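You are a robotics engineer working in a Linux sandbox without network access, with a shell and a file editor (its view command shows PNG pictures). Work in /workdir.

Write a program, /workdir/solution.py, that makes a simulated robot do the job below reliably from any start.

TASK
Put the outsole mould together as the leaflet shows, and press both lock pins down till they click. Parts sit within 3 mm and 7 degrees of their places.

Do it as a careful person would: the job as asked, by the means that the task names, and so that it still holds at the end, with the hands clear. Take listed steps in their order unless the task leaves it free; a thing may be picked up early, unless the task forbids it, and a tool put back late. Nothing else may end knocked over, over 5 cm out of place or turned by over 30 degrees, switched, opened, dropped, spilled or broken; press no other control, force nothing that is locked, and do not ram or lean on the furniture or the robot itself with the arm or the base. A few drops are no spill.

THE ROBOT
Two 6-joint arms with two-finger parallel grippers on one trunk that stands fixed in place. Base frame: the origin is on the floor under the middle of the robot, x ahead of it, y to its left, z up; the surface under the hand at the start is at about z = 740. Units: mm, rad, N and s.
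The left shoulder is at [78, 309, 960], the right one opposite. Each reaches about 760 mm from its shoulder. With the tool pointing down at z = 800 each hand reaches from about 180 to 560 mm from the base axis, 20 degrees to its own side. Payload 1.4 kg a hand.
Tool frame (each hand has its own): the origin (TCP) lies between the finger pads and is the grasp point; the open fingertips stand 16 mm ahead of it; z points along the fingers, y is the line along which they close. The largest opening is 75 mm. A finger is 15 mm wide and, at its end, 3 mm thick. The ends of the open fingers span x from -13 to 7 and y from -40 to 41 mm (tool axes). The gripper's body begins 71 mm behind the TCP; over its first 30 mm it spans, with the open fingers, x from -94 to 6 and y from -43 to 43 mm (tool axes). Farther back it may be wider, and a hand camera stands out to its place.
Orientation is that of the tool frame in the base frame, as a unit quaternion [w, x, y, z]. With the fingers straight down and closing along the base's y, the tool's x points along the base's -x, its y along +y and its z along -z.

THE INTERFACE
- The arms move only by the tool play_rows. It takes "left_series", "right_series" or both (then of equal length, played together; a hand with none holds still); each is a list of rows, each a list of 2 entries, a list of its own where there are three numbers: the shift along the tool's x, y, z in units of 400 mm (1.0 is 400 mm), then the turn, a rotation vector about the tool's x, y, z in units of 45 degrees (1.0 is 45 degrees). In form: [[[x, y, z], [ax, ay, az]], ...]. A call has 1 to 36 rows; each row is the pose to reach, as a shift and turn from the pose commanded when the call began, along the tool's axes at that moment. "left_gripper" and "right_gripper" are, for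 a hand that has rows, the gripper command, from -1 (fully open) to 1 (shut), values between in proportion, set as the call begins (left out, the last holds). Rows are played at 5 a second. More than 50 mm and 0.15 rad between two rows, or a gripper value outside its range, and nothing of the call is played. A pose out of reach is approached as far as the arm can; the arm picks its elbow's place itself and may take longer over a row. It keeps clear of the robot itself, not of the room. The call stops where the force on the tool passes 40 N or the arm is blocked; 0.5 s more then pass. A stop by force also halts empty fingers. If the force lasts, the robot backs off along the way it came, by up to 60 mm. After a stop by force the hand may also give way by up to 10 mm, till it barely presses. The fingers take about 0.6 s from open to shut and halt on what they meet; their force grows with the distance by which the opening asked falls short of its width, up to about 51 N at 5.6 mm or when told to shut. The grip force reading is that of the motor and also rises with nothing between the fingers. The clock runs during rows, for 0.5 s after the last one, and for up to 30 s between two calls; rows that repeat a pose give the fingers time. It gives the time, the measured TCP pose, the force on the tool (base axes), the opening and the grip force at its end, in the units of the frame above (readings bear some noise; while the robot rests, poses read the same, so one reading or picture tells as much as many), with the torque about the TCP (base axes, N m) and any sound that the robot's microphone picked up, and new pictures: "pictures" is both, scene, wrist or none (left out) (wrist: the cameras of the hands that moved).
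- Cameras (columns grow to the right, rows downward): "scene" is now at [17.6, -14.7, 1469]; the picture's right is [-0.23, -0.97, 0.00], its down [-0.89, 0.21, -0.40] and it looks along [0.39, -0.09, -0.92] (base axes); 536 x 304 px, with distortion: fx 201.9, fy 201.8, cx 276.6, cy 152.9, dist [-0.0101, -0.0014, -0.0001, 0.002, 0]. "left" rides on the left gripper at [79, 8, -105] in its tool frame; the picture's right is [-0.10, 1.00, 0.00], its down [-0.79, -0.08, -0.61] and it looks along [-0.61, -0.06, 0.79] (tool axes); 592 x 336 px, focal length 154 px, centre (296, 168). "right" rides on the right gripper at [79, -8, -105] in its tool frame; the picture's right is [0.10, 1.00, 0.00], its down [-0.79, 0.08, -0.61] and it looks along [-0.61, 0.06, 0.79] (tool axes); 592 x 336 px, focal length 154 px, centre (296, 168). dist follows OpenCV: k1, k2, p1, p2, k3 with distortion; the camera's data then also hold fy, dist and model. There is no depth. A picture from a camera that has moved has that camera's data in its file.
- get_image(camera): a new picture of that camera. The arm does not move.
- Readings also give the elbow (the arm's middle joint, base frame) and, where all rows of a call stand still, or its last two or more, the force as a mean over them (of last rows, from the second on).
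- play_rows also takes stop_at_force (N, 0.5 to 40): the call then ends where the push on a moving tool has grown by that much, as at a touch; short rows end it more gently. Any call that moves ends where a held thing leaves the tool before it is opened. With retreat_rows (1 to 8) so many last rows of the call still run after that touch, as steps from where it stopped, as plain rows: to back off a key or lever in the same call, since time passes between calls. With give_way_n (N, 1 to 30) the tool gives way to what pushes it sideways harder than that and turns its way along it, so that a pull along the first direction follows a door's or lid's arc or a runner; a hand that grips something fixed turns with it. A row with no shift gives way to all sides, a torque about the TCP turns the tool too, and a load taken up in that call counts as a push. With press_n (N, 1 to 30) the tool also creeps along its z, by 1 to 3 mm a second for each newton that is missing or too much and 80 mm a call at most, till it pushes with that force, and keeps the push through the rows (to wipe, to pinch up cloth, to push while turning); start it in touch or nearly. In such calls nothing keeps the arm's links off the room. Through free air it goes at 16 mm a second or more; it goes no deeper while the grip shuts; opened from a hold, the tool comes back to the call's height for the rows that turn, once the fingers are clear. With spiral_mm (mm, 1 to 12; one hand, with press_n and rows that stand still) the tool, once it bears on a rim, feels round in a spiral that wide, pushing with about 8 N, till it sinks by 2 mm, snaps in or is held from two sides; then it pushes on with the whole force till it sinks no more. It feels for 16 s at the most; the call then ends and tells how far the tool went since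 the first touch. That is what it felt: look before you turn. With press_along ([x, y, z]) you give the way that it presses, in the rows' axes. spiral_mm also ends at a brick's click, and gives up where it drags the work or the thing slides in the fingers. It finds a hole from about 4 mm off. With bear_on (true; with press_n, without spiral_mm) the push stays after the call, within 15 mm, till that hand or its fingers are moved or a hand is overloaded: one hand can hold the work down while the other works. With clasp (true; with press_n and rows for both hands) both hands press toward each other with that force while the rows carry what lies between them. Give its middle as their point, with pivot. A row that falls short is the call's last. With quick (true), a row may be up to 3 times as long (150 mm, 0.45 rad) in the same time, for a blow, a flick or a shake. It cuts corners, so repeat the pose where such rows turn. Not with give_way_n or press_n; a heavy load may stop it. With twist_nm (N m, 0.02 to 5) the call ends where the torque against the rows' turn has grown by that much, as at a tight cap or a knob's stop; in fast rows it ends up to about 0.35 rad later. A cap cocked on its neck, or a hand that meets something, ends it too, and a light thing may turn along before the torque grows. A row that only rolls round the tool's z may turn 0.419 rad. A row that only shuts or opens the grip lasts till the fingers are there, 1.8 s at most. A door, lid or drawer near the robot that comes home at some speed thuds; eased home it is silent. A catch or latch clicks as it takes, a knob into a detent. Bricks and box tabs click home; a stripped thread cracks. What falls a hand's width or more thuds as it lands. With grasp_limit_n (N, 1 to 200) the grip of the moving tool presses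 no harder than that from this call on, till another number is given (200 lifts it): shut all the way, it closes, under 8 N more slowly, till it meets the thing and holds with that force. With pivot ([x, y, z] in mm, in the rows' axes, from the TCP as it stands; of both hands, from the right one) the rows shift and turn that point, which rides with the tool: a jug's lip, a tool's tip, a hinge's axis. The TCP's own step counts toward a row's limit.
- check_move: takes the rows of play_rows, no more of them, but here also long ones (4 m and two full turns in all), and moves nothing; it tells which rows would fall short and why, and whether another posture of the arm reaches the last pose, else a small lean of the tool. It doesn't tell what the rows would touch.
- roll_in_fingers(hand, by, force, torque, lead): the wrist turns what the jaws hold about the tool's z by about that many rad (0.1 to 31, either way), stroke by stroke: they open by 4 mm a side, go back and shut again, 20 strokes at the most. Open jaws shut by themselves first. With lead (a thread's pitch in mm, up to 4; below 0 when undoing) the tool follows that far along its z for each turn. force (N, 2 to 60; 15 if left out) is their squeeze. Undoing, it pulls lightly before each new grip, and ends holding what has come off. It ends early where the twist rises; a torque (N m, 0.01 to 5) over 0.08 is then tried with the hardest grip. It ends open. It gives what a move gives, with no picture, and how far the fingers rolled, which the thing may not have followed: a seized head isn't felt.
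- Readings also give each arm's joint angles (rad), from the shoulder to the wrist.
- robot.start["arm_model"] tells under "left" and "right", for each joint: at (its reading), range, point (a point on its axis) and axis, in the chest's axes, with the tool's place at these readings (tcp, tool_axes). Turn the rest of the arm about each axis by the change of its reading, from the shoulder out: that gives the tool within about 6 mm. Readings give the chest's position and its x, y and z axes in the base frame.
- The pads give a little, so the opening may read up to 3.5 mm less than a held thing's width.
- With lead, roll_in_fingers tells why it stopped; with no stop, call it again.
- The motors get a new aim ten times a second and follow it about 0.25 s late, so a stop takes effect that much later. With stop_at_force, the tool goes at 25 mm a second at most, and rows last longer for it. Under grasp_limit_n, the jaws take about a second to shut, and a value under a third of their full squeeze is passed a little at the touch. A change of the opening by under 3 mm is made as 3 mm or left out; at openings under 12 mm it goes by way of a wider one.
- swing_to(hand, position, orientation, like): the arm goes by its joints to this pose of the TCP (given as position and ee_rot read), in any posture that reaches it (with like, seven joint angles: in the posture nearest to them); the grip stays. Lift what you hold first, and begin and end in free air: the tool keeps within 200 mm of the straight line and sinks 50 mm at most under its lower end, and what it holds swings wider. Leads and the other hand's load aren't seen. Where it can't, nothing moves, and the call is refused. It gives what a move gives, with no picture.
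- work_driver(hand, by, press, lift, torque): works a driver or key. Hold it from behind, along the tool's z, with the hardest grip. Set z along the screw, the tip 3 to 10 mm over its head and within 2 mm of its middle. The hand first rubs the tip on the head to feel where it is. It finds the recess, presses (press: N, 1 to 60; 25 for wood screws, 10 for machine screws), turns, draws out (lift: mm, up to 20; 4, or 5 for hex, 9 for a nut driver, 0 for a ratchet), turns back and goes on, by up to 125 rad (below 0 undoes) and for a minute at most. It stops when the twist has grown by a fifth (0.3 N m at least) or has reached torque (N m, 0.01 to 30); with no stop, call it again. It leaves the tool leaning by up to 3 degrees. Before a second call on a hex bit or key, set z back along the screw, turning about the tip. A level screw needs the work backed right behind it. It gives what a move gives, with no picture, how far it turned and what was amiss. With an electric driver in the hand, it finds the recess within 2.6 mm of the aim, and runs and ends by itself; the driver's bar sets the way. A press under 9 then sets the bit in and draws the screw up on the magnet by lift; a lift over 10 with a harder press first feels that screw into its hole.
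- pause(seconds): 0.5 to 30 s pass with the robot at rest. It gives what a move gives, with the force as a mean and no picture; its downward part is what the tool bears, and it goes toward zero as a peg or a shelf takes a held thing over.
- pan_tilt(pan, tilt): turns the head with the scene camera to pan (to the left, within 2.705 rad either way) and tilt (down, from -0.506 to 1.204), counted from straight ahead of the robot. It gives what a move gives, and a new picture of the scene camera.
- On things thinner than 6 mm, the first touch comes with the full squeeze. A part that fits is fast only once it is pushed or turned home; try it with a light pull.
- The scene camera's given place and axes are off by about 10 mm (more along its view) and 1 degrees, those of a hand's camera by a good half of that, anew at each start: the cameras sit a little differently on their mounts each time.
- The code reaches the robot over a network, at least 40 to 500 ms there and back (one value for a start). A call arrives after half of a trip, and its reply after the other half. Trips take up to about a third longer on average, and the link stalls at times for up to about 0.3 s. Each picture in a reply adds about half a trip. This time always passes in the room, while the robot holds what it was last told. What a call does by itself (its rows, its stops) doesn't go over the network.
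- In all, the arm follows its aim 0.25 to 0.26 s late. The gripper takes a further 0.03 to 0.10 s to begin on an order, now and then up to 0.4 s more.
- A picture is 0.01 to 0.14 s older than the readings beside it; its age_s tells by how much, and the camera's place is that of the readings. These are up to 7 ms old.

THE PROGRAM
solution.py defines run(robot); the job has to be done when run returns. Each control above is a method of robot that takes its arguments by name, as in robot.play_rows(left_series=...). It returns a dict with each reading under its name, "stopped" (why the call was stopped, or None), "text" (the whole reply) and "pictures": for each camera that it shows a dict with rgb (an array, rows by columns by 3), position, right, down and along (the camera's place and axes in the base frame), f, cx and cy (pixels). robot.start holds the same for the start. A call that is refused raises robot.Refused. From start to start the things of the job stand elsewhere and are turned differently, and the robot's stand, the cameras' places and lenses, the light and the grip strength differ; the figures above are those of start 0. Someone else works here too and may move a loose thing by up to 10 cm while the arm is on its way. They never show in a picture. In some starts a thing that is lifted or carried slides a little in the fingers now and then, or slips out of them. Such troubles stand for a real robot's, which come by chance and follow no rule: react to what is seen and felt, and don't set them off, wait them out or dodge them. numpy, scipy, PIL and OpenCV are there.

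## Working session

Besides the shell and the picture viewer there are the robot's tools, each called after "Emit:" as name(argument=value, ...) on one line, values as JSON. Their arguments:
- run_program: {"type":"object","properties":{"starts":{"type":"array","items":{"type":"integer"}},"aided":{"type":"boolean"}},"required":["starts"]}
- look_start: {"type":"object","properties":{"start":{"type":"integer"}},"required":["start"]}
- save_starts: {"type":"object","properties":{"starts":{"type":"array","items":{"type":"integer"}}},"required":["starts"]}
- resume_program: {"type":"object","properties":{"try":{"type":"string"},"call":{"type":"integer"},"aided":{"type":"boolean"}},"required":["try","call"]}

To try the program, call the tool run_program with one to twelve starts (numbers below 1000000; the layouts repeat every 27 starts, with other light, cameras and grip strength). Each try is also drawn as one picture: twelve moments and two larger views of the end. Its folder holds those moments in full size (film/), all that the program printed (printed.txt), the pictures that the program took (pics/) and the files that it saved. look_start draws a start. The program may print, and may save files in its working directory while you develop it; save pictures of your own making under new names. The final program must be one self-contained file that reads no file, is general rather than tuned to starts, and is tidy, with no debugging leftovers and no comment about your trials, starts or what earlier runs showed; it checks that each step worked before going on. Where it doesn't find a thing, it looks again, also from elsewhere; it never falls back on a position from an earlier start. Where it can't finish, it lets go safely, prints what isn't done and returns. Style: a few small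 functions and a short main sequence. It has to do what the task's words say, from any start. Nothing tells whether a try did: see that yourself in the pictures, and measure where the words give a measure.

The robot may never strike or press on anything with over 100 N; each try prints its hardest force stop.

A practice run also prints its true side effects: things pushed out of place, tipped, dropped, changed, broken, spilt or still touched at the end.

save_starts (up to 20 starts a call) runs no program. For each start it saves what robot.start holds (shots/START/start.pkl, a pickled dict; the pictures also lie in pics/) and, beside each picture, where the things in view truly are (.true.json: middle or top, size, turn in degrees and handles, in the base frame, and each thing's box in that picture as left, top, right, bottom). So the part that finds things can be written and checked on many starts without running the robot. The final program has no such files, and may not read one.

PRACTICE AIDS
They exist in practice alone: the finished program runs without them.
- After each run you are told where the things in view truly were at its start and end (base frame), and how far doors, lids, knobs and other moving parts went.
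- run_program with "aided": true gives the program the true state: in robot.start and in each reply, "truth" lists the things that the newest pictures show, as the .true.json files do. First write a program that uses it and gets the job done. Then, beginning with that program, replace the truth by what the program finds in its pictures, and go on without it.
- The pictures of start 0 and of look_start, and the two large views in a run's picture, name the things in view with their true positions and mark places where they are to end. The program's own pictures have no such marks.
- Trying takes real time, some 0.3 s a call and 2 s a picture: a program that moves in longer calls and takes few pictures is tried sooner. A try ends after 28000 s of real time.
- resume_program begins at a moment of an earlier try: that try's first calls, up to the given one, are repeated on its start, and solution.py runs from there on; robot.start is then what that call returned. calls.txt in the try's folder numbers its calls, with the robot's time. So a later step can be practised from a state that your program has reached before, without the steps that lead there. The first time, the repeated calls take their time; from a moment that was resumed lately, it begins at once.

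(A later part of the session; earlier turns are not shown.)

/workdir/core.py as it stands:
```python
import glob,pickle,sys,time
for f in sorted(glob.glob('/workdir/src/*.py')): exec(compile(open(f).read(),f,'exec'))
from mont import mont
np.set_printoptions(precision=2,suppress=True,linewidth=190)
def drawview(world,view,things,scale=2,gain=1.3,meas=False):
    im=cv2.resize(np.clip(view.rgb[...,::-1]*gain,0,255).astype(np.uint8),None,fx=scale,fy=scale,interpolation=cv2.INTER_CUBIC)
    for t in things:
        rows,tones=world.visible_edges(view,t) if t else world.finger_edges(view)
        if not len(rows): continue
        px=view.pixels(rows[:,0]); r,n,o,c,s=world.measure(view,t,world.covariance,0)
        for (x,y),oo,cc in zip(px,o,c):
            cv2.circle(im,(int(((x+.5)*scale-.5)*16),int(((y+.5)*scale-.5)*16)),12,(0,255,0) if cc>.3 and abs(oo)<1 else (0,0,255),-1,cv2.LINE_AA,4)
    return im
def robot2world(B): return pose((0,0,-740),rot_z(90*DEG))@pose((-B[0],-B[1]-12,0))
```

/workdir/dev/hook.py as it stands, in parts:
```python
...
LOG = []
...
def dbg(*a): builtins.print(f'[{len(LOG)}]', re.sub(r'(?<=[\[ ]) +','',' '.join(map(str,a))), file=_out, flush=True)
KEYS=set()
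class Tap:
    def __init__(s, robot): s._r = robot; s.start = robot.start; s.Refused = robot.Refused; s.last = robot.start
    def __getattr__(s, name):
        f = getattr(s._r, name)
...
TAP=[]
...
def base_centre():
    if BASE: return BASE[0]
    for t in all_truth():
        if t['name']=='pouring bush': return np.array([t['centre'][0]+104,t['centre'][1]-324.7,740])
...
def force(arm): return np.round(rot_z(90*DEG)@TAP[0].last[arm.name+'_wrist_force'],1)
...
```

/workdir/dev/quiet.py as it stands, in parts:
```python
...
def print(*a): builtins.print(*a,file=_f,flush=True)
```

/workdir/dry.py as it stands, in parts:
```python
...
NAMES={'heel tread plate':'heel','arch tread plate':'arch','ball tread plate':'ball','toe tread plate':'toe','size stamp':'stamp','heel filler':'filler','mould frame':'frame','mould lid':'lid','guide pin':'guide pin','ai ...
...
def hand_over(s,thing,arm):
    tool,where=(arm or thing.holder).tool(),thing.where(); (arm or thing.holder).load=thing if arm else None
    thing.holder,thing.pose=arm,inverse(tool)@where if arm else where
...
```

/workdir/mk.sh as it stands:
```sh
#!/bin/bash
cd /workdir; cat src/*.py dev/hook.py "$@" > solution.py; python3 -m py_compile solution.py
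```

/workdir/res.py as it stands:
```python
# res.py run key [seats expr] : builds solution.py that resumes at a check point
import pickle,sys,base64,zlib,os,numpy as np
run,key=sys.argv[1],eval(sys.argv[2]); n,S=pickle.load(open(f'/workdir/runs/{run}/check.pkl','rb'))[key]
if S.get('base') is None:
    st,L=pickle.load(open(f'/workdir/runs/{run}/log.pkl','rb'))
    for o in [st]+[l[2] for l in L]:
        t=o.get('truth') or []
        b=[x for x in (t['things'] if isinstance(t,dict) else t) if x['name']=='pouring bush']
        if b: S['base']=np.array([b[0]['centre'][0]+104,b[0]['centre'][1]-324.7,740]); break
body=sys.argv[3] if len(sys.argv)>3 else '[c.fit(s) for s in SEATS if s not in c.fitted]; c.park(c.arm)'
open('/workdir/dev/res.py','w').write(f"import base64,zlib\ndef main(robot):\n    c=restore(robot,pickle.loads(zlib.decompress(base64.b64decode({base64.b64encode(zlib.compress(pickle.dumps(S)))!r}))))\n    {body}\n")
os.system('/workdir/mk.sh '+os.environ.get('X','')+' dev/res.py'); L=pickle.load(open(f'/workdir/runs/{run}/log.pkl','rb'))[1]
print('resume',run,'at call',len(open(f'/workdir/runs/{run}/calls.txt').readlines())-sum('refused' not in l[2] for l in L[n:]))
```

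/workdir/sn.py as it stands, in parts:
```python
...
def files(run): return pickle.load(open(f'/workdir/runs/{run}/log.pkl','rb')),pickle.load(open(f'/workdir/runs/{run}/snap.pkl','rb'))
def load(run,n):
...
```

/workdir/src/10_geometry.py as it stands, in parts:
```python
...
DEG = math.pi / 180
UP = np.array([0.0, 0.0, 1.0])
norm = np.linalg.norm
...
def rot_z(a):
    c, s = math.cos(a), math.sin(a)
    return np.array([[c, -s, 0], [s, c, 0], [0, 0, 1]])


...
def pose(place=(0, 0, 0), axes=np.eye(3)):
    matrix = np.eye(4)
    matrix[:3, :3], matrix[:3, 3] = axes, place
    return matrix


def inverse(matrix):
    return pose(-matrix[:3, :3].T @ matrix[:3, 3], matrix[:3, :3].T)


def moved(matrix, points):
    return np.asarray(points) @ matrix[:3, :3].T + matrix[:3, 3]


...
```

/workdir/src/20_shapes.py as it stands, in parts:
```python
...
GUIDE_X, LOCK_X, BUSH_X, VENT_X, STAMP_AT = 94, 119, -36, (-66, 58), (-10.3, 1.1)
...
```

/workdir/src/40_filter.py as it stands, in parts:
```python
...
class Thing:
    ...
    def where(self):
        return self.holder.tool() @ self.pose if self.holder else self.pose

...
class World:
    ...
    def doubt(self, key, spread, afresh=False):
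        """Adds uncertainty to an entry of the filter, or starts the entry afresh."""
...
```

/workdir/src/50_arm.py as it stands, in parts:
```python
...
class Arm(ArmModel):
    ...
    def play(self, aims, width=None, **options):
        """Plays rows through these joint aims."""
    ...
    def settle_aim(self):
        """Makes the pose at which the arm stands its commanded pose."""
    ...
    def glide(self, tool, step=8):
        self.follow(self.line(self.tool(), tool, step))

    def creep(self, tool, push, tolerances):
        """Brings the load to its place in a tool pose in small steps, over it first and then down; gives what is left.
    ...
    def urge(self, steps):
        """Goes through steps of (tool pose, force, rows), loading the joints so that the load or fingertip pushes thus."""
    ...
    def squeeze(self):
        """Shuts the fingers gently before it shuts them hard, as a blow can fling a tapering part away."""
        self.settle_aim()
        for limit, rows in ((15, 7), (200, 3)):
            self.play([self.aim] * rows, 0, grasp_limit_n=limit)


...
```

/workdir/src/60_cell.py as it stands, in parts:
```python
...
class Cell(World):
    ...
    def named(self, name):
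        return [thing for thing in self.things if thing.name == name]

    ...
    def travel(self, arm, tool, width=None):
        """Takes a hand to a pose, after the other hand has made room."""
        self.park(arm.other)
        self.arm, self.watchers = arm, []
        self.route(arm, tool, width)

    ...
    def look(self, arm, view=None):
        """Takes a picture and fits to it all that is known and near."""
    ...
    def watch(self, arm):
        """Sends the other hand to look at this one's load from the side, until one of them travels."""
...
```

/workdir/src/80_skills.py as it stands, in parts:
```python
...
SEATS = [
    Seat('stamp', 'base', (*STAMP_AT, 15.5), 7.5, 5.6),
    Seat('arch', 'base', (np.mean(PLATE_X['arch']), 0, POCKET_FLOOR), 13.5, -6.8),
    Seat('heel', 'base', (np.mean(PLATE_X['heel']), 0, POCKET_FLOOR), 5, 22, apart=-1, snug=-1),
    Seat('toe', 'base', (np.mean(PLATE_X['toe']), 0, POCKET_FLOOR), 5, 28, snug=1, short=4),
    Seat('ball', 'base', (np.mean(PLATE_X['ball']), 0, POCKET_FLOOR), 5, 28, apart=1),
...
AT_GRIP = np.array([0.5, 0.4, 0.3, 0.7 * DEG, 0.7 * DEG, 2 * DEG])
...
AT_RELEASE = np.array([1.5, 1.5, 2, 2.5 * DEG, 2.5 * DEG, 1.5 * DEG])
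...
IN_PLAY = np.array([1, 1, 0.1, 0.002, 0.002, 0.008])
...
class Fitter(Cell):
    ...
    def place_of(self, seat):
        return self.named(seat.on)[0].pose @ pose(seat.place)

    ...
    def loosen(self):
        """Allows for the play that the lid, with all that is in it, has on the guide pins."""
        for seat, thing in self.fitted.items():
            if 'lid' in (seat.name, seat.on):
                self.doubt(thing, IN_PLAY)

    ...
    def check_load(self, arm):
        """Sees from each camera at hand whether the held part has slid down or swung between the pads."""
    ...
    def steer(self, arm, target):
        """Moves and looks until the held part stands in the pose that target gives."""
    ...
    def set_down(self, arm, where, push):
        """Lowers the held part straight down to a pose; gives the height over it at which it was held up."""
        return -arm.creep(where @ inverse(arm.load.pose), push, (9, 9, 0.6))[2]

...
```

```bash
cd /workdir && cat src/40_filter.py
```

```text
# ---------------------------------------------------------------- what is where

ARM_ERRORS = {
    'stand': np.array([100, 100, 2.5, 0.4 * DEG, 0.4 * DEG, 1 * DEG]),
    'offset': np.array([1.5, 2, 2, 2.5, 2.5, 2.5]) * DEG,
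    'sag': np.array([0, 0.08, 0.15, 0.4, 0.4, 0.4]) * DEG,
    'play': np.array([0.05, 0.03, 0.03, 0.05, 0.05, 0.05]) * DEG,
    'lash': np.array([0, 0, 0, 0.08, 0.08, 0.08]) * DEG,
    'wobble': np.array([0.1, 0.08, 0.08, 0.15, 0.15, 0.15]) * DEG,
    'mount': np.array([6, 6, 8, 0.5 * DEG, 0.5 * DEG, 0.5 * DEG])}
USUAL_ERRORS = {
    'sag': np.array([0, 0.02, 0.04, 0.35, 0.45, 0.3]) * DEG,
    'play': np.array([-0.15, -0.02, 0, -0.03, -0.04, -0.03]) * DEG,
    'lash': np.array([0, 0, 0, 0.09, 0.08, 0.08]) * DEG}
# How far the outline of a thing may be shifted and swollen in one picture (pixels), and its size be off (mm²).
OUTLINE_ERRORS = np.array([0.16, 0.16, 1.4, 70])
TABLE_HEIGHT = 740
ALUMINIUM = 2.65e-5  # N per mm³


def matched(misfits, clear):
    """How well each edge of a thing was found; its outline as a whole may have swollen or shrunk a little."""
    swelling = np.clip(misfits @ clear / (clear.sum() + 4), -0.8, 0.8)
    return clear * (np.abs(misfits - swelling) < 1)


class ArmModel:
    """Where an arm's tool and camera truly are, given its joint readings."""

    def __init__(self, name, reading):
        self.name, self.side = name, 1 if name == 'left' else -1
        self.shoulder = pose((60, 300 * self.side, 960))
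        self.stand = pose((0, -520, -TABLE_HEIGHT), rot_z(90 * DEG)) @ self.shoulder
        self.errors = {key: np.zeros(6) + USUAL_ERRORS.get(key, 0) for key in ARM_ERRORS}
        self.table_hue = self.table_light = self.angles = self.load = self.other = None
        self.direction, self.travel = np.zeros(6), np.zeros(6)
        self.read(reading)

    def read(self, reading):
        j, mirror = reading[self.name + '_joint angles'], -self.side
        angles = np.array([mirror * j[0], j[1], j[3] - 90 * DEG, j[4], mirror * (90 * DEG - j[5]), mirror * j[6]])
        if self.angles is not None:
            self.direction = np.clip(self.direction + (angles - self.angles) / (0.2 * DEG), -1, 1)
            self.travel += np.abs(angles - self.angles)
        self.angles, self.width = angles, reading[self.name + '_width']

    def causes(self, angles):
        """What each kind of joint error is proportional to."""
        load = gravity_torques(angles)
        return {'offset': 1, 'sag': load, 'play': self.direction, 'lash': np.tanh(load / 0.08), 'wobble': 1}

    def bias(self, angles):
        return sum(self.errors[key] * cause for key, cause in self.causes(angles).items())

    def root(self):
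        return nudged(self.stand, self.errors['stand'])

    def tool(self, angles=None):
        angles = self.angles if angles is None else angles
        return self.root() @ chain(angles + self.bias(angles))[0]

    def mount(self):
        along, right = np.array([-0.609, -0.06 * self.side, 0.791]), np.array([-0.098 * self.side, 0.995, 0])
        axes = Rotation.from_matrix(np.c_[right, np.cross(along, right), along]).as_matrix()
        return nudged(pose((79.3, 7.8 * self.side, -105.4), axes), self.errors['mount'])


class Thing:
    """A part on the table or in the mould; while it is held, its pose is counted from the tool."""

    def __init__(self, name, where):
        self.name, self.prisms, self.pose, self.holder = name, SHAPES[name], where, None
        self.corners = corner_points(self.prisms)
        self.middle = (self.corners.max(0) + self.corners.min(0)) / 2
        self.extent = self.corners.max(0) - self.middle
        self.weight = ALUMINIUM * sum(prism.volume for prism in self.prisms)

    def where(self):
        return self.holder.tool() @ self.pose if self.holder else self.pose

    def top(self):
        return moved(self.where(), UP * self.prisms[0].top)


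class World:
    """A Kalman filter over the arms' errors and the things' poses, fed with edges in pictures."""

    def __init__(self, arms):
        self.arms, self.things, self.slots, self.covariance = arms, [], {}, np.zeros((0, 0))
        for arm, other in zip(arms, arms[::-1]):
            arm.other = other
            for key, spread in ARM_ERRORS.items():
                self.doubt((arm, key), spread)
        self.base = self.add('base', pose(), np.zeros(6))

    def doubt(self, key, spread, afresh=False):
        """Adds uncertainty to an entry of the filter, or starts the entry afresh."""
        if key not in self.slots:
            self.slots[key] = slice(len(self.covariance), len(self.covariance) + len(spread))
            self.covariance = np.pad(self.covariance, (0, len(spread)))
        slot = self.slots[key]
        if afresh:
            self.covariance[slot, :] = self.covariance[:, slot] = 0
        self.covariance[slot, slot] += np.diag(np.square(spread)) if np.ndim(spread) == 1 else spread @ spread.T

    def add(self, name, where, spread):
        self.things.append(Thing(name, where))
        self.doubt(self.things[-1], spread)
        return self.things[-1]

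    def remove(self, thing):
        gone = self.slots.pop(thing)
        self.things.remove(thing)
        self.covariance = np.delete(np.delete(self.covariance, gone, 0), gone, 1)
        self.slots = {key: slice(6 * k, 6 * k + 6) for k, key in enumerate(self.slots)}

    def shift(self, change):
        for key, slot in self.slots.items():
            if isinstance(key, Thing):
                key.pose = nudged(key.pose, change[slot]) if change[slot].any() else key.pose
            else:
                key[0].errors[key[1]] += change[slot]

    def age(self, arm):
        """Lets the arm's wobble drift by as much as its joints have moved."""
        kept = np.exp(-0.06 - arm.travel.sum() / 2 - arm.travel / (0.05, 0.4, 0.4, 0.4, 0.2, 0.2))
        slot = self.slots[arm, 'wobble']
        self.covariance[slot, :] *= kept[:, None]
        self.covariance[:, slot] *= kept
        arm.errors['wobble'] *= kept
        self.doubt((arm, 'wobble'), ARM_ERRORS['wobble'] * np.sqrt(1 - kept ** 2))
        arm.travel = np.zeros(6)

    def tool_rates(self, arm):
        """The tool's twist for each entry of the filter."""
        rates, root = np.zeros((6, len(self.covariance))), arm.root()
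        joints = np.kron(np.eye(2), root[:3, :3]) @ jacobian(arm.angles + arm.bias(arm.angles))
        for key, cause in arm.causes(arm.angles).items():
            rates[:, self.slots[arm, key]] = joints * cause
        rates[:, self.slots[arm, 'stand']] = carried_twist(root, arm.tool())
        return rates

    def hand_over(self, thing, arm):
        """Counts a thing's pose from this arm's tool from now on, or from the mould if arm is None."""
        tool, where, slot = (arm or thing.holder).tool(), thing.where(), self.slots[thing]
        rates = carried_twist(tool, where) @ self.tool_rates(arm or thing.holder)
        turn, change = np.kron(np.eye(2), tool[:3, :3]), np.eye(len(self.covariance))
        change[slot] = turn.T @ (change[slot] - rates) if arm else turn @ change[slot] + rates
        self.covariance = change @ self.covariance @ change.T
        (arm or thing.holder).load = thing if arm else None
        thing.holder, thing.pose = arm, inverse(tool) @ where if arm else where

    def visible_edges(self, view, thing):
        """Rows of point, direction and outer side for the thing's edges in view, and their tones.

        A plate's outline against another plate is left out, and at the pocket's rim its top edge stands in for it.
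        """
        where, eye = thing.where(), view.camera[:3, 3]
        rows, tones = [], []
        for prism in thing.prisms:
            if prism.tone:
                edges = prism.edges(moved(inverse(where), eye))
                rows.append(edges[:, :9])
                tones += ['' if hole else prism.tone for hole in edges[:, 9]]
        rows, tones = np.vstack(rows).reshape(-1, 3, 3) @ where[:3, :3].T, np.array(tones, str)
        rows[:, 0] += where[:3, 3]
        seen = np.ones(len(rows), bool)
        if thing.name in PLATE_X:
            sunk = self.base.prisms[0].distance(rows[:, 0]) < 2.5
            rows[sunk, 0] += thing.prisms[0].top * where[:3, 2]
            tones[sunk] = ''
            plates = [other for other in self.things if other is not thing and other.name in PLATE_X]
            seen = sunk | ~hidden(3 * rows[:, 0] - 2 * eye, eye, plates)
        seen &= view.shows(rows[:, 0])
        seen[seen] = ~hidden(rows[seen, 0], eye, self.things)
        return rows[seen], tones[seen]

    @staticmethod
    def finger_edges(view):
        rows = []
        for side in (-1, 1):
            for line, outward in ((FINGER_RIDGE, (0.3, side, 0.5)), (FINGER_BACK, (-1, -side, 0.5)),
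                                  (FINGER_END, (1, 0, 1))):
                line = finger_points(line, view.arm.width, side)
                for a, b in zip(line, line[1:]):
                    count = int(norm(b - a) / 6) + 3
                    rows += [(a + (b - a) * (k + 0.5) / count, unit(b - a), outward) for k in range(count)]
        rows = np.array(rows) @ view.tool[:3, :3].T
        rows[:, 0] += view.tool[:3, 3]
        return rows, np.full(len(rows), 'dark')

    def edge_rates(self, view, thing, rows):
        """Each edge's pixel, and how far it moves for each outline error and each entry of the filter."""
        points, along, outward = rows.transpose(1, 0, 2)
        arm, axes, rays = view.arm, view.camera[:3, :3], points - view.camera[:3, 3]
        planes = np.cross(along, rays)
        planes *= np.sign((planes * outward).sum(1))[:, None] / norm(planes @ axes[:, :2], axis=1)[:, None]
        pixels, normals = view.pixels(points), planes @ axes[:, :2]
        gain = planes * view.focal / (rays @ axes[:, 2:])

        def about(frame, axes=np.eye(4)):
            return np.hstack([gain, np.cross(points - frame[:3, 3], gain)]) @ np.kron(np.eye(2), axes[:3, :3])

        holder = thing.holder if thing else arm
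        rates = np.zeros((len(points), len(self.covariance)))
        if holder is not arm:
            rates -= about(view.tool) @ self.tool_rates(arm)
            if holder:
                rates += about(holder.tool()) @ self.tool_rates(holder)
        if thing:
            rates[:, self.slots[thing]] += about(thing.where(), holder.tool() if holder else np.eye(4))
        rates[:, self.slots[arm, 'mount']] -= about(view.camera, view.tool)
        farther = (moved(thing.where(), thing.middle) - view.camera[:3, 3]) / thing.extent.max() ** 2 if thing else 0 * UP
        return pixels, np.c_[normals, np.ones(len(points)), gain @ farther], rates

    def measure(self, view, thing, covariance, narrowing):
        """Looks for a thing's edges near their expected places; None stands for the fingers."""
        rows, tones = self.visible_edges(view, thing) if thing else self.finger_edges(view)
        pixels, normals, rates = self.edge_rates(view, thing, rows)
        spread = np.clip(np.sqrt(np.abs((rates @ covariance * rates).sum(1))) * narrowing, 0.9, 6)
        offsets, clear = np.zeros((2, len(rows)))
        for tone in set(tones):
            k = tones == tone
            offsets[k], clear[k] = view.edge_offsets(pixels[k], normals[k, :2], tone, spread[k])
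        return rates, normals, offsets, clear, spread

    def observe(self, view, things, hint=None, least=-1):
        """Fits the things to the picture; gives the share of each one's edges that was found (-1: unseen).

        hint is an entry of the filter and a change to it from which the fit begins. The fit is taken
        back if the share of all edges is under least, and the second result tells whether it was kept.
        """
        prior, total = self.covariance, np.zeros(len(self.covariance))
        if hint:
            total[self.slots[hint[0]]] = hint[1]
            self.shift(total)
            view.place()
        for narrowing in (1.3, 0.7, 0.35, 0.15, 0):
            measured = [self.measure(view, thing, prior, narrowing) for thing in things]
            step = np.zeros(len(prior))
            for round_ in range(3):
                weight, pull = np.zeros_like(prior), np.zeros(len(prior))
                for rates, normals, offsets, clear, spread in measured:
                    misfit = (offsets - rates @ step) / (spread * (1.5, 0.8, 0.6)[round_])
                    shares = clear / (1 + misfit ** 2) / spread * min(2, 120 / (len(clear) + 1))
                    both = np.c_[rates, normals, offsets]
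                    sums = both.T @ (both * shares[:, None])
                    own = slice(len(prior), -1)
                    sums -= sums[:, own] @ np.linalg.solve(sums[own, own] + np.diag(OUTLINE_ERRORS ** -2.0), sums[own])
                    weight += sums[:len(prior), :len(prior)]
                    pull += sums[:len(prior), -1]
                posterior = np.linalg.solve(np.eye(len(prior)) + prior @ weight, prior)
                step = posterior @ (pull + weight @ total) - total
            self.shift(step)
            total += step
            view.place()
        found = [matched(offsets - rates @ step, clear) for rates, _, offsets, clear, _ in measured]
        kept = sum(map(sum, found)) > least * sum(map(len, found))
        if kept:
            self.covariance = (posterior + posterior.T) / 2
        else:
            self.shift(-total)
            view.place()
        return [edges.mean() if len(edges) > 8 else -1 for edges in found], kept

    def find_fingers(self, view):
        """Learns how the camera sits on its mount from where the fingers stand in the picture."""
        rows, _ = self.finger_edges(view)
        normals = self.edge_rates(view, None, rows)[1][:, :2]
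        shifts = np.mgrid[-18:19:2, -18:19:2, -22:23:2].reshape(3, -1).T
        pixels = view.pixels(rows[:, 0] - (shifts @ view.tool[:3, :3].T)[:, None])
        light = np.log(view.rgb[..., 1] + 10)
        contrast = np.clip(sampled(light, pixels + 2.5 * normals) - sampled(light, pixels - 2.5 * normals), -0.5, 0.5)
        hint = (view.arm, 'mount'), np.r_[shifts[contrast.sum(1).argmax()], 0, 0, 0]
        return self.observe(view, [None], hint)[0][0]

    def find_base(self, view):
        """Ties the arm to the mould by the base in the picture; tells whether it was found."""
        found = view.search('base', pose(), (0, 0), 160, np.arange(-12, 13, 3) * DEG)[0][1]
        root = view.arm.root()
        hint = (view.arm, 'stand'), twist_between(root, inverse(found) @ root)
        return self.observe(view, [self.base], hint, least=0.55)[0][0] >= 0.55
```

```bash
cd /workdir && cat > t_cap2.py <<'EOF'
from sn import *
E=[('058_start2',29,1,'X'),('060_start2',248,1,'X'),('060_start2',202,1,''),('060_start2',186,1,''),('060_start2',174,1,''),('072_start16',765,1,''),('072_start16',816,-1,''),('073_start0',793,1,''),('073_start0',882,-1,''),('073_start18',870,1,''),('073_start18',949,-1,''),('074_start14',788,1,''),('074_start14',882,-1,'X'),('074_start15',784,1,''),('074_start15',880,-1,''),('074_start17',780,1,''),('074_start17',889,-1,''),('075_start10',1047,1,''),('075_start10',1137,-1,''),('075_start14',686,1,'X'),('075_start14',802,-1,''),('075_start19',747,1,''),('075_start19',815,-1,'')]
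for run,n,side,x in E:
    S=files(run)[1]
    out=''
    for k in (max(k for k in S if k<n), sorted(k for k in S if k>n)[1]):
        c,a,v=load(run,k)
        lid,fr=c.named('lid')[0],c.named('frame')[0]
        c.doubt(lid,IN_PLAY); c.doubt(fr,IN_PLAY/2)
        v=c.look(a,v)
        pin=min(c.named('lock pin'),key=lambda t:norm(t.where()[:2,3]-(119*side,0)))
        h=np.array([119*side,0,0])
        out+=f" | @{k} tip {(pin.where()[:3,3]-h)} lid {(moved(lid.pose,h)-h)[:2]} fr {(moved(fr.pose,h)-h)[:2]} sd {np.sqrt(np.diag(c.covariance)[c.slots[lid]][:2])}"
    print(f'{x:1}',run,n,out)
EOF
python3 t_cap2.py | sed -E 's/\[ +/[/g; s/ +/ /g'
```

```text
X 058_start2 29 | @27 tip [0.19 1.02 47.72] lid [-0.08 0.56] fr [-0.45 -0.18] sd [0.38 0.63] | @49 tip [0.41 -0.19 34.9 ] lid [0.53 0.11] fr [-0.44 0.06] sd [0.39 0.63]
X 060_start2 248 | @244 tip [0.72 0.43 50.13] lid [0.42 0.29] fr [-0.52 0.16] sd [0.86 0.71] | @258 tip [0.11 0.41 46.71] lid [0.79 -0.29] fr [-0.63 -0.08] sd [0.46 0.68]
 060_start2 202 | @200 tip [1.08 0.57 49.1 ] lid [0.07 0.74] fr [-0.52 0.17] sd [0.86 0.71] | @210 tip [0.49 0.38 47.02] lid [0.1 -0.24] fr [-0.58 0.02] sd [0.45 0.67]
 060_start2 186 | @184 tip [0.53 -0.19 48.74] lid [0.17 -0.12] fr [-0.52 0.17] sd [0.85 0.71] | @199 tip [1.43 1.08 48.86] lid [0.46 0.58] fr [-0.55 -0.07] sd [0.47 0.69]
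 060_start2 174 | @172 tip [-0.02 -1.01 48.93] lid [0.05 -0.13] fr [-0.51 0.18] sd [0.85 0.71] | @183 tip [0.55 -0.08 48.41] lid [0.35 -0.38] fr [-0.52 0. ] sd [0.45 0.69]
 072_start16 765 | @760 tip [-0.39 0.61 49.02] lid [-0.82 0.83] fr [0.12 -0.2 ] sd [0.64 0.58] | @771 tip [-0.19 0.19 42.6 ] lid [-0.58 0.31] fr [0.16 -0.24] sd [0.56 0.49]
 072_start16 816 | @813 tip [-0.82 0.73 48.66] lid [-0.63 -0.17] fr [-0. 0.22] sd [0.8 0.63] | @822 tip [-0.3 0.03 43.17] lid [-0.37 0.12] fr [-0.04 0.12] sd [0.69 0.54]
 073_start0 793 | @790 tip [0.11 -0.18 49.73] lid [0.08 -0.25] fr [-0.57 0.43] sd [0.56 0.46] | @799 tip [-0.19 0.23 41.2 ] lid [-0.02 -0.05] fr [-0.61 0.45] sd [0.51 0.39]
 073_start0 882 | @879 tip [0.11 -1.16 47.72] lid [0.73 -2.22] fr [-0.66 -0.37] sd [0.33 0.66] | @890 tip [0.72 -0.61 40.19] lid [0.52 -1.5 ] fr [-0.5 -0.38] sd [0.29 0.53]
 073_start18 870 | @869 tip [-0.48 0.07 47.26] lid [0.59 -0.27] fr [0.09 0.13] sd [0.32 0.41] | @877 tip [-0.71 -0.35 42.2 ] lid [-0.04 -0.45] fr [0.04 -0.06] sd [0.36 0.48]
 073_start18 949 | @946 tip [-0.49 -0.67 47.69] lid [0.44 0.49] fr [0.06 -0.45] sd [0.79 0.62] | @955 tip [-0.06 -0.17 43.82] lid [0.19 -0.06] fr [-0.03 -0.3 ] sd [0.67 0.51]
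 074_start14 788 | @781 tip [-0.45 -0.32 50. ] lid [-0.78 -0.03] fr [-0.14 0.31] sd [0.72 0.52] | @797 tip [-0.54 0.26 41.02] lid [-0.64 -0.19] fr [-0.08 0.44] sd [0.64 0.45]
X 074_start14 882 | @879 tip [-0.74 -0.83 47.81] lid [-0.15 -0.81] fr [-0.16 -0.54] sd [0.76 0.7 ] | @888 tip [-0.29 -1.21 44.95] lid [0.04 -0.56] fr [-0.17 -0.44] sd [0.64 0.6 ]
 074_start15 784 | @781 tip [-0.04 -1.35 48.3 ] lid [0.57 -0.76] fr [0.3 0.48] sd [0.61 0.54] | @792 tip [0.1 -0.23 42.21] lid [0.42 -0.06] fr [0.29 0.45] sd [0.53 0.45]
 074_start15 880 | @877 tip [-0.68 -0.02 50.39] lid [0.45 -0.68] fr [0.27 0.92] sd [0.25 0.45] | @887 tip [0.69 -0.31 43.08] lid [0.58 -0.88] fr [0.27 0.95] sd [0.27 0.51]
 074_start17 780 | @776 tip [-0.15 -0.01 47.84] lid [0.78 0.34] fr [0.19 -0.15] sd [0.33 0.64] | @788 tip [-0.36 -0.49 43.06] lid [0.67 0.19] fr [0.21 -0.14] sd [0.35 0.6 ]
 074_start17 889 | @886 tip [0.33 -0.46 47.89] lid [0.65 -0.77] fr [0.15 -0.38] sd [0.23 0.46] | @897 tip [0.93 -0.51 43.28] lid [0.85 -0.67] fr [0.16 -0.44] sd [0.5 0.51]
 075_start10 1047 | @1042 tip [-0.16 -0.85 48.82] lid [-0.29 -0.47] fr [0.22 0.49] sd [0.69 0.52] | @1060 tip [-0.29 0.36 40.72] lid [-0.36 -0.18] fr [0.22 0.44] sd [0.63 0.45]
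 075_start10 1137 | @1133 tip [-0.31 0.51 47.7 ] lid [0.04 -0.61] fr [0.19 1.13] sd [0.29 0.56] | @1147 tip [0.78 -0.29 43.57] lid [0.31 -0.28] fr [0.18 1.07] sd [0.51 0.59]
X 075_start14 686 | @683 tip [-0.37 -0.47 48.07] lid [-0.61 -0.62] fr [0.24 0.43] sd [0.7 0.51] | @702 tip [-0.78 0.33 41.82] lid [-0.52 0.03] fr [0.26 0.43] sd [0.66 0.46]
 075_start14 802 | @794 tip [0.16 -0.2 48.31] lid [-0.31 0.63] fr [0.12 -0.49] sd [0.74 0.7 ] | @810 tip [-0.32 -0.35 39.99] lid [0.07 0.22] fr [0.08 -0.56] sd [0.65 0.58]
 075_start19 747 | @742 tip [-0.31 -0.69 49.38] lid [-0.52 0.48] fr [-0.43 -0.19] sd [0.66 0.48] | @762 tip [-0.14 -0.18 40.86] lid [-0.57 0.2 ] fr [-0.49 0.05] sd [0.59 0.41]
 075_start19 815 | @811 tip [-0.82 1.17 50.21] lid [-0.22 0.31] fr [-0.53 0.18] sd [0.62 0.57] | @828 tip [-0.12 0.09 41.26] lid [-0.44 -0.06] fr [-0.5 0.21] sd [0.53 0.44]
```

```bash
cd /workdir && cat runs/067_start9/printed.txt | cut -c1-200; python3 tl.py 067_start9 140 400 'lock' | cut -c1-70 | awk 'NR%6==0' | tail -22;  python3 tl.py 067_start9 140 400 'lock' | tail -4; cat runs/066_start9/printed.txt | cut -c1-200 | head -60
```

```text
lid up fr(0,-0,39)t0 li(0,-1,87)t1 gu(-94,0,40)t0y-124 ve(58,-1,81)t1y-120 gu(94,-0,40)t0y-146 ve(-66,-1,82)t1y-90 bu(-37,-1,85)t1y-152 lo(427,-305,175)t55y-163 
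frame up fr(1,-0,67)t0 gu(-94,-1,40)t3y-123 ve(-198,-499,-684)t180y112 gu(94,1,40)t4y-146 ve(-141,-147,14)t91y-121 lo(427,-306,175)t55y-163 
47 -0.0 [-0.9  0.2 -0.5] lo(119,-1,48)t1 
44 0.4 [ 0.7  0.4 -0.4] lo(119,-1,45)t1 
41 0.3 [ 0.2  1.6 -1. ] lo(119,-0,43)t0 
38 0.9 [-0.4  2.3  0.1] lo(119,-0,41)t0 
35 2.9 [-0.3  1.3 -0.3] lo(119,-0,41)t0 
32 5.6 [-0.4 -0.5 -0.4] lo(119,-0,41)t1 
29 8.4 [ 0.2 -2.1  0.1] lo(119,1,41)t1 
26 11.4 [ 0.6 -2.7  1.2] lo(119,1,41)t1 
23 14.1 [ 0.6 -1.5 -0.1] lo(119,1,41)t1 
lo(119,1,41)t1 
145 play_ r 1 F(-1,-1,2)   loc(-171,-104,71)y-27t1 loc(-590,-328,10)y2
143 play_ r 2 F(-0,-1,5)   loc(-171,-104,71)y-27t1 loc(-590,-328,10)y230t90
144 swing r 0 F(1,-2,-0)   loc(-171,-104,71)y-27t1 loc(-590,-328,10)y230t90
145 play_ r 1 F(-1,-1,2)   loc(-171,-104,71)y-27t1 loc(-590,-328,10)y230t90
146 play_ r 2 F(0,-0,-0)   loc(-171,-104,71)y-27t1 loc(-590,-328,10)y230t90
lid up fr(0,-1,39)t0 li(-1,-3,88)t1 gu(-94,0,40)t0y-124 ve(57,-2,82)t1y-120 gu(94,-0,40)t0y-146 ve(-67,-2,83)t1y-90 bu(-37,-2,86)t1y-151 lo(427,-305,175)t54y-163 
0 -0.0 li(-433,-293,211)t32 lo(119,-0,47)t1 ve(-122,-107,7)t90y110 ve(-398,-86,7)t90y-161  -> li(-433,-293,211)t32 lo(119,-0,43)t1 ve(-122,-107,7)t90y110 ve(-398,-86,7)t90y-161 
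   up [-1.   2.5 -3. ] li(-433,-293,211)t32 lo(120,-0,50)t1 ve(-122,-107,7)t90y110 ve(-398,-86,7)t90y-161 
   up [-0.3 -0.5 -2.8] li(-433,-293,211)t32 lo(119,-0,56)t1 ve(-122,-107,7)t90y110 ve(-398,-86,7)t90y-161 
   up [ 0.4 -2.7 -2.9] li(-433,-293,211)t32 lo(119,1,64)t1 ve(-122,-107,7)t90y110 ve(-398,-86,7)t90y-161 
1 0.5 li(-433,-293,210)t32 lo(119,-0,47)t1 ve(-122,-107,7)t90y110 ve(-398,-86,7)t90y-161  -> li(-433,-293,210)t32 lo(119,-0,43)t0 ve(-122,-107,7)t90y110 ve(-398,-86,7)t90y-161 
   up [-1.4  3.7 -1.2] li(-433,-293,210)t32 lo(118,-2,48)t1 ve(-122,-107,7)t90y110 ve(-398,-86,7)t90y-161 
   up [-0.1 -1.4 -1.6] li(-433,-293,210)t32 lo(120,-1,55)t1 ve(-122,-107,7)t90y110 ve(-398,-86,7)t90y-161 
   up [-0.2 -0.1 -2.3] li(-433,-293,210)t32 lo(120,-2,63)t1 ve(-122,-107,7)t90y110 ve(-398,-86,7)t90y-161 
2 -0.1 li(-433,-293,210)t32 lo(119,-0,46)t1 ve(-122,-107,7)t90y110 ve(-398,-86,7)t90y-161  -> li(-433,-293,210)t32 lo(119,-0,43)t1 ve(-122,-107,7)t90y110 ve(-398,-86,7)t90y-161 
   up [-1.6  3.6 -0.9] li(-433,-293,210)t32 lo(120,-3,50)t1 ve(-122,-107,7)t90y110 ve(-398,-86,7)t90y-161 
   up [-1.3 -0.9 -3.9] li(-433,-293,210)t32 lo(120,-4,56)t1 ve(-122,-107,7)t90y110 ve(-398,-86,7)t90y-161 
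   up [-0.3  0.  -3. ] li(-433,-293,210)t32 lo(120,-1,64)t2 ve(-122,-107,7)t90y110 ve(-398,-86,7)t90y-161 
3 0.3 li(-433,-293,210)t32 lo(120,-2,47)t3 ve(-122,-107,7)t90y110 ve(-398,-86,7)t90y-161  -> li(-433,-293,210)t32 lo(119,-0,32)t1 ve(-122,-107,7)t90y110 ve(-398,-86,7)t90y-161 
   up [-3.4  7.6 -7. ] li(-433,-293,209)t32 lo(119,-0,32)t1 ve(-122,-107,7)t90y110 ve(-398,-86,7)t90y-161 
   up [-3.2  7.9 -8.5] li(-433,-293,209)t32 lo(119,-1,32)t1 ve(-122,-107,7)t90y110 ve(-398,-86,7)t90y-161 
   up [-3.   7.4 -7.3] li(-433,-293,209)t32 lo(119,-1,32)t2 ve(-122,-107,7)t90y110 ve(-398,-86,7)t90y-161 
```

```bash
cd /workdir && tail -n 32 runs/060_start2/solution.py | cut -c1-260 | grep -v "^STATE"; cat runs/060_start2/printed.txt | cut -c1-200 | head -40; tail -n 22 runs/065_start9/solution.py | cut -c1-260 | grep -v "^STATE"; cat dev/x_s.py | cut -c1-250; grep -n "^    def\|^def\|^class" runs/075_start14/solution.py | wc -l
```

```text
    TAP.append(tap)
    try: main(tap)
    except Exception:
        dbg(traceback.format_exc()[-700:]); builtins.print(traceback.format_exc()[-150:])
    finally: pickle.dump((dict(robot.start), LOG), open('log.pkl', 'wb')); pickle.dump(SNAP,open('snap.pkl','wb')); pickle.dump(KIN,open('kin.pkl','wb')); pickle.dump(CHECK,open('check.pkl','wb'))
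import base64,zlib
def tr():
    t=TAP[0].last.get('truth') or []; B=base_centre(); out=''
    for x in (t['things'] if isinstance(t,dict) else t):
        n=NAMES.get(x['name'])
        if n in('vent','lock pin','lid','frame','bush','guide pin'):
            p=rot_z(90*DEG)@(x['centre']-B)
            if p[2]>30 or n=='vent': out+=f"{n[:2]}({p[0]:.0f},{p[1]:.0f},{p[2]-30*(n=='lock pin'):.0f})t{x['tilt']}"+(f"y{x['yaw']:.0f} " if n in('vent','bush') else ' ')
    return out
FREE=0
def main(robot):
    c=restore(robot,STATE); a=c.arm; s=SEATS[13]; t=a.load; R=rot_z(45*DEG); rng=np.random.default_rng(1)
    def st(d,tip): return pose((LOCK_X+d[0],d[1],tip),R)
    c.loosen(); c.travel(a,st((0,0),80)@inverse(t.pose)); c.watch(a); c.check_load(a)
    c.steer(a,lambda:pose((*c.place_of(s)[:2,3],63),R)); c.set_down(a,pose((*c.place_of(s)[:2,3],51),R),3)
    for k in range(16):
        d=rng.uniform(-1.2,1.2,2)
        c.loosen(); c.steer(a,lambda:st(d,49)); c.look(a.other); dbg('@@ before',k,np.round(d,1),tr())
        if FREE:
            p=t.pose.copy(); w=a.width; c.hand_over(t,None); a.grip(w+8); dbg('@@ after ',k,tr())
            z=[ (x['centre']-base_centre())[2]-30 for x in (lambda t:t['things'] if isinstance(t,dict) else t)(TAP[0].last['truth']) if x['name']=='lock pin']
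            t.pose=st((0,0),max(z)); c.doubt(t,AT_RELEASE/2); c.look(a.other)
            a.glide(t.pose@inverse(p)); a.glide(t.pose@inverse(p)); a.squeeze(); c.hand_over(t,a); c.doubt(t,AT_GRIP*2); c.check_load(a)
        else:
            c.set_down(a,st(d,41),4); dbg('@@ after ',k,tr())
        a.creep(st((0,0),52)@inverse(t.pose),8,(9,9,1.5)); dbg('@@ lifted',k,tr())
def vents_in():
    return sum(abs(p[2]-60)<1.5 and abs(p[1])<4 and x['tilt']<8 for p,x in true_things('vent'))
def short():
    out=''
    for n in('lid','lock pin','vent'):
        for p,x in true_things(n):
            if p[2]>30 or n=='vent': out+=f"{n[:2]}({p[0]:.0f},{p[1]:.0f},{p[2]-30*(n=='lock pin'):.0f})t{x['tilt']}"+(f"y{x['yaw']:.0f} " if n=='vent' else ' ')
    return out
def main(robot):
    c=restore(robot,STATE); a=c.arm; t=a.load; c.watchers=[a.other]; R=pose(axes=rot_z(heading(t.where())))[:3,:3]; rng=np.random.default_rng(2)
    def st(d,tip): return pose((LOCK_X+d[0],d[1],tip),R)
    n0=vents_in()
    for k in range(12):
        d=rng.uniform(-1.2,1.2,2)
        c.loosen(); a.creep(st(d,50.5)@inverse(t.pose),4,(.6,.6,1.5)); before=short()
        p=t.pose.copy(); w=a.width; T=a.tool(); c.hand_over(t,None); a.play([a.aim]*2,w+8)
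        builtins.print(k,np.round(d,1),before.split('ve')[0],'->',short())
        if vents_in()==0: break
        z=max(q[2]-30 for q,x in true_things('lock pin'))
        t.pose=st((0,0),z-1.5); c.doubt(t,AT_RELEASE/2)
        a.glide(t.pose@inverse(p)); a.glide(t.pose@inverse(p)); a.squeeze(); c.hand_over(t,a); c.doubt(t,AT_GRIP*2)
        a.creep(st((0,0),53)@inverse(t.pose),12,(9,9,1.5)); c.check_load(a)
def main(robot):
    c=Fitter(robot)
    right,left=c.arms
    views=c.find_mould(right)
    for k in range(4):
        v=c.look_at((71,68,12),120,[right]); dbg(np.round(v.camera[:3,3]),[(a,np.round(b)) for a,b in v.blobs('yellow',c.standing())][:3])
    dbg([t for t in all_truth() if 'stamp' in t['name']][:1])
230
```

```bash
cd /workdir && cat > dev/x_c.py <<'EOF'
def true_things(name):
    t=TAP[0].last.get('truth') or []; B=base_centre()
    return [(rot_z(90*DEG)@(x['centre']-B),x) for x in (t['things'] if isinstance(t,dict) else t) if NAMES.get(x['name'])==name]
def vents_in():
    return sum(abs(p[2]-60)<1.5 and abs(p[1])<4 and x['tilt']<8 for p,x in true_things('vent'))
def short():
    out=''
    for n in('lock pin','frame','lid','vent','guide pin'):
        for p,x in true_things(n):
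            if p[2]>30 or n=='vent': out+=f"{n[:2]}({p[0]:.0f},{p[1]:.0f}"+(f",{p[2]-30:.0f}" if n=='lock pin' else '')+")"+(f"t{x['tilt']}" if n[0] in 'vg' or n=='lock pin' else '')+(f"y{x['yaw']:.0f} " if n=='vent' else ' ')
    return out.replace('-0,','0,').replace('-0)','0)')
def say(*a): builtins.print(len(LOG),*a); dbg('@@',*a)
def start(c,side=1):
    a=c.arm; t=a.load; s=SEATS[13 if side>0 else 14]
    R=rot_z(STANCE*DEG)
    def st(d,tip): return pose((side*LOCK_X+d[0],d[1],tip),R)
    c.loosen(); c.travel(a,st((0,0),80)@inverse(t.pose)); c.watch(a); c.check_load(a)
    c.steer(a,lambda:pose((*c.place_of(s)[:2,3],63),R)); c.set_down(a,pose((*c.place_of(s)[:2,3],51),R),3)
    c.steer(a,lambda:st((0,0),48))
    return a,t,st
def extreme(c,ways,keep=0):
    a,t,st=start(c)
    for k,w in enumerate(ways):
        d=np.array([*w,0.])/norm(w)
        a.urge([(st(2*d,47.5)@inverse(t.pose),3*d,6)]); say(k,w,'pushed',short())
        a.urge([(st(1.5*d,47.5)@inverse(t.pose),keep*d,2),(st(1.5*d,41)@inverse(t.pose),keep*d-1.5*UP,8)]); say(k,'down  ',short(),force(a))
        a.settle_aim(); a.creep(st((0,0),41)@inverse(t.pose),2,(.7,.7,2)); say(k,'centre',short())
        if vents_in()==0: break
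        a.creep(st((0,0),48)@inverse(t.pose),10,(9,9,1.2)); c.check_load(a); say(k,'lifted',short())
STANCE=120
EOF
X=dev/x_c.py python3 res.py 075_start14 "('thread',13)" "extreme(c,[(0,-1),(0,1),(-1,0),(1,0),(1,1),(-1,-1),(1,-1),(-1,1)]*2)"
```

```text
resume 075_start14 at call 650
```

Emit:
resume_program(try="075_start14", call=650, aided=true)

```text
start 14: the program ran to its end; ended at 1436 s after 86 calls; force stops 0; side effects: md lock0 is still touched; picture: runs/076_start14/film.png
truly, at the start (base frame, mm): heel tread plate middle [378.0, -275.0, 752.0], turned 41.0 degrees; arch tread plate middle [460.0, -121.0, 747.0], turned -156.0 degrees; ball tread plate middle [527.0, -187.0, 747.0], turned -165.0 degrees; toe tread plate middle [617.0, -355.0, 747.0], turned -85.0 degrees; size stamp middle [470.0, -232.0, 750.0], turned -168.0 degrees; heel filler middle [662.0, 129.0, 745.0], turned 74.0 degrees; mould frame middle [424.0, 82.0, 751.0], turned -100.0 degrees; mould lid middle [526.0, 306.0, 755.0], turned 3.0 degrees; guide pin middle [617.0, 385.0, 782.0], turned -90.0 degrees; air vent middle [403.0, 385.0, 776.0], turned -90.0 degrees; guide pin middle [577.0, 385.0, 782.0], turned -90.0 degrees; air vent middle [369.0, 385.0, 776.0], turned -90.0 degrees; pouring bush middle [443.0, 385.0, 779.0], turned -90.0 degrees; lock pin middle [733.0, 386.0, 750.0], turned -66.0 degrees; lock pin middle [446.0, 439.0, 750.0], turned -51.0 degrees; yellow sandal middle [427.0, 645.0, 760.0], turned -5.0 degrees
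truly, at the end (base frame, mm): mould frame middle [546.0, 60.0, 779.0], turned -90.0 degrees; mould lid middle [546.0, 60.0, 805.0], turned -90.0 degrees; guide pin middle [547.0, 154.0, 780.0], turned -124.0 degrees; air vent middle [727.0, 141.0, 747.0], turned -96.0 degrees; guide pin middle [547.0, -34.0, 780.0], turned -123.0 degrees; air vent middle [546.0, 139.0, 804.0], turned 180.0 degrees; pouring bush middle [547.0, 96.0, 803.0], turned -165.0 degrees; lock pin middle [546.0, -60.0, 813.0], turned -158.0 degrees; lock pin middle [446.0, 439.0, 750.0], turned -51.0 degrees; mould leaflet middle [832.0, 72.0, 873.0], turned -101.0 degrees
32 0 (0, -1) pushed lo(119,-3,49)t1 fr(0,-1) li(0,-2) ve(58,-2)t0y-134 ve(-67,-1)t0y-164 gu(-94,0)t1 gu(94,-1)t3 
33 0 down   lo(119,-1,42)t3 fr(0,-1) li(0,-1) ve(58,0)t0y-144 ve(-66,-2)t0y-164 gu(-94,-1)t1 gu(94,0)t0  [-0.5 -0.3  3.1]
42 0 centre lo(119,-1,42)t2 fr(0,-1) li(0,-1) ve(58,0)t0y-144 ve(-66,-2)t0y-164 gu(-94,-1)t1 gu(94,0)t0 
53 0 lifted lo(120,2,50)t2 fr(0,0) li(0,0) ve(58,1)t0y-144 ve(-66,-1)t0y-163 gu(-94,-1)t1 gu(94,1)t3 
54 1 (0, 1) pushed lo(120,3,50)t2 fr(0,0) li(0,0) ve(58,2)t0y-143 ve(-66,-1)t0y-163 gu(-94,-1)t2 gu(94,1)t3 
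55 1 down   lo(120,1,47)t2 fr(0,0) li(0,0) ve(58,1)t0y-144 ve(-66,-1)t0y-163 gu(-94,-1)t1 gu(94,1)t3  [ 1.5 -3.8  6.2]
62 1 centre lo(119,0,43)t1 fr(0,-1) li(0,-2) ve(58,2)t26y-143 ve(-66,-1)t0y-168 gu(-94,-1)t3 gu(94,0)t1 
68 1 lifted lo(120,0,51)t1 fr(0,0) li(1,-1) ve(-81,180)t90y-96 ve(-66,-1)t0y-168 gu(-94,-1)t2 gu(94,1)t2 
69 2 (-1, 0) pushed lo(118,2,52)t2 fr(0,0) li(-1,0) ve(-81,180)t90y-96 ve(-68,-1)t0y-168 gu(-95,-1)t2 gu(93,1)t3 
70 2 down   lo(119,0,42)t1 fr(0,-1) li(0,-1) ve(-81,180)t90y-96 ve(-66,-1)t0y-168 gu(-94,0)t1 gu(94,0)t0  [ 0.9 -3.1  1.5]
76 2 centre lo(119,0,43)t1 fr(0,-1) li(0,-1) ve(-81,180)t90y-96 ve(-66,-1)t0y-168 gu(-94,0)t1 gu(94,0)t0 
81 2 lifted lo(120,0,51)t1 fr(0,-1) li(0,-1) ve(-81,180)t90y-96 ve(-66,-1)t0y-168 gu(-94,0)t1 gu(94,0)t0 
82 3 (1, 0) pushed lo(122,0,50)t1 fr(1,-1) li(2,-1) ve(-81,180)t90y-96 ve(-64,-1)t0y-168 gu(-93,0)t3 gu(95,0)t3 
83 3 down   lo(120,-1,43)t2 fr(0,-1) li(0,-1) ve(-81,180)t90y-96 ve(-79,-1)t90y180 gu(-94,0)t0 gu(94,0)t0  [-0.5  0.5  2.5]
86 3 centre lo(120,-1,43)t2 fr(0,-1) li(0,-1) ve(-81,180)t90y-96 ve(-79,-1)t90y180 gu(-94,0)t0 gu(94,0)t0
```

```bash
cd /workdir && cat >> dev/x_c.py <<'EOF'
def tipof(t): return np.round(t.where()[:3,3]-(119,0,0),1)
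def brief():
    s=short(); return s[:s.index('ve')].replace('fr','f').replace('li','l')+' '.join(f"v({p[0]:.0f},{p[1]:.0f})t{x['tilt']}y{x['yaw']:.0f}" for p,x in true_things('vent'))+' g'+','.join(str(x['tilt']) for p,x in true_things('guide pin'))
def feel(c,n,free=False,N=6,F=2.5):
    a,t,st=start(c); rng=np.random.default_rng(3)
    for k in range(n):
        d0=rng.uniform(-.7,.7,2); ends=[]; a0=rng.uniform(0,6.3)
        for turn in a0+np.arange(N)*2*math.pi/N:
            way=rot_z(turn)[:,0]
            a.urge([(st(d0+2.5*way[:2],49)@inverse(t.pose),F*way,5)]); ends.append(tipof(t))
        ends=np.array(ends); m=ends.mean(0)[:2]
        say(k,'ends',*ends,'mid',np.round(m,1))
        a.urge([(st(m,48)@inverse(t.pose),0*UP,4)]); e=tipof(t)
        n0=len(LOG); a.creep(st(m,47.5)@inverse(t.pose),2.5,(.6,.6,1.2)); say(k,'   centred',e,len(LOG)-n0,tipof(t),brief())
        if free:
            p=t.pose.copy(); w=a.width; c.hand_over(t,None); a.play([a.aim]*2,w+8); say(k,'   dropped',brief())
            if vents_in()==0: break
            z=max(q[2]-30 for q,x in true_things('lock pin'))
            t.pose=st((0,0),z-1.5); c.doubt(t,AT_RELEASE/2)
            a.glide(t.pose@inverse(p)); a.glide(t.pose@inverse(p)); a.squeeze(); c.hand_over(t,a); c.doubt(t,AT_GRIP*2)
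        else:
            c.set_down(a,st(m,41),2); say(k,'   caught ',tipof(t),brief())
            if vents_in()==0: break
        a.creep(st((0,0),50)@inverse(t.pose),10,(9,9,1.5)); c.check_load(a)
EOF
X=dev/x_c.py python3 res.py 075_start14 "('thread',13)" "feel(c,14)"
```

```text
resume 075_start14 at call 650
```

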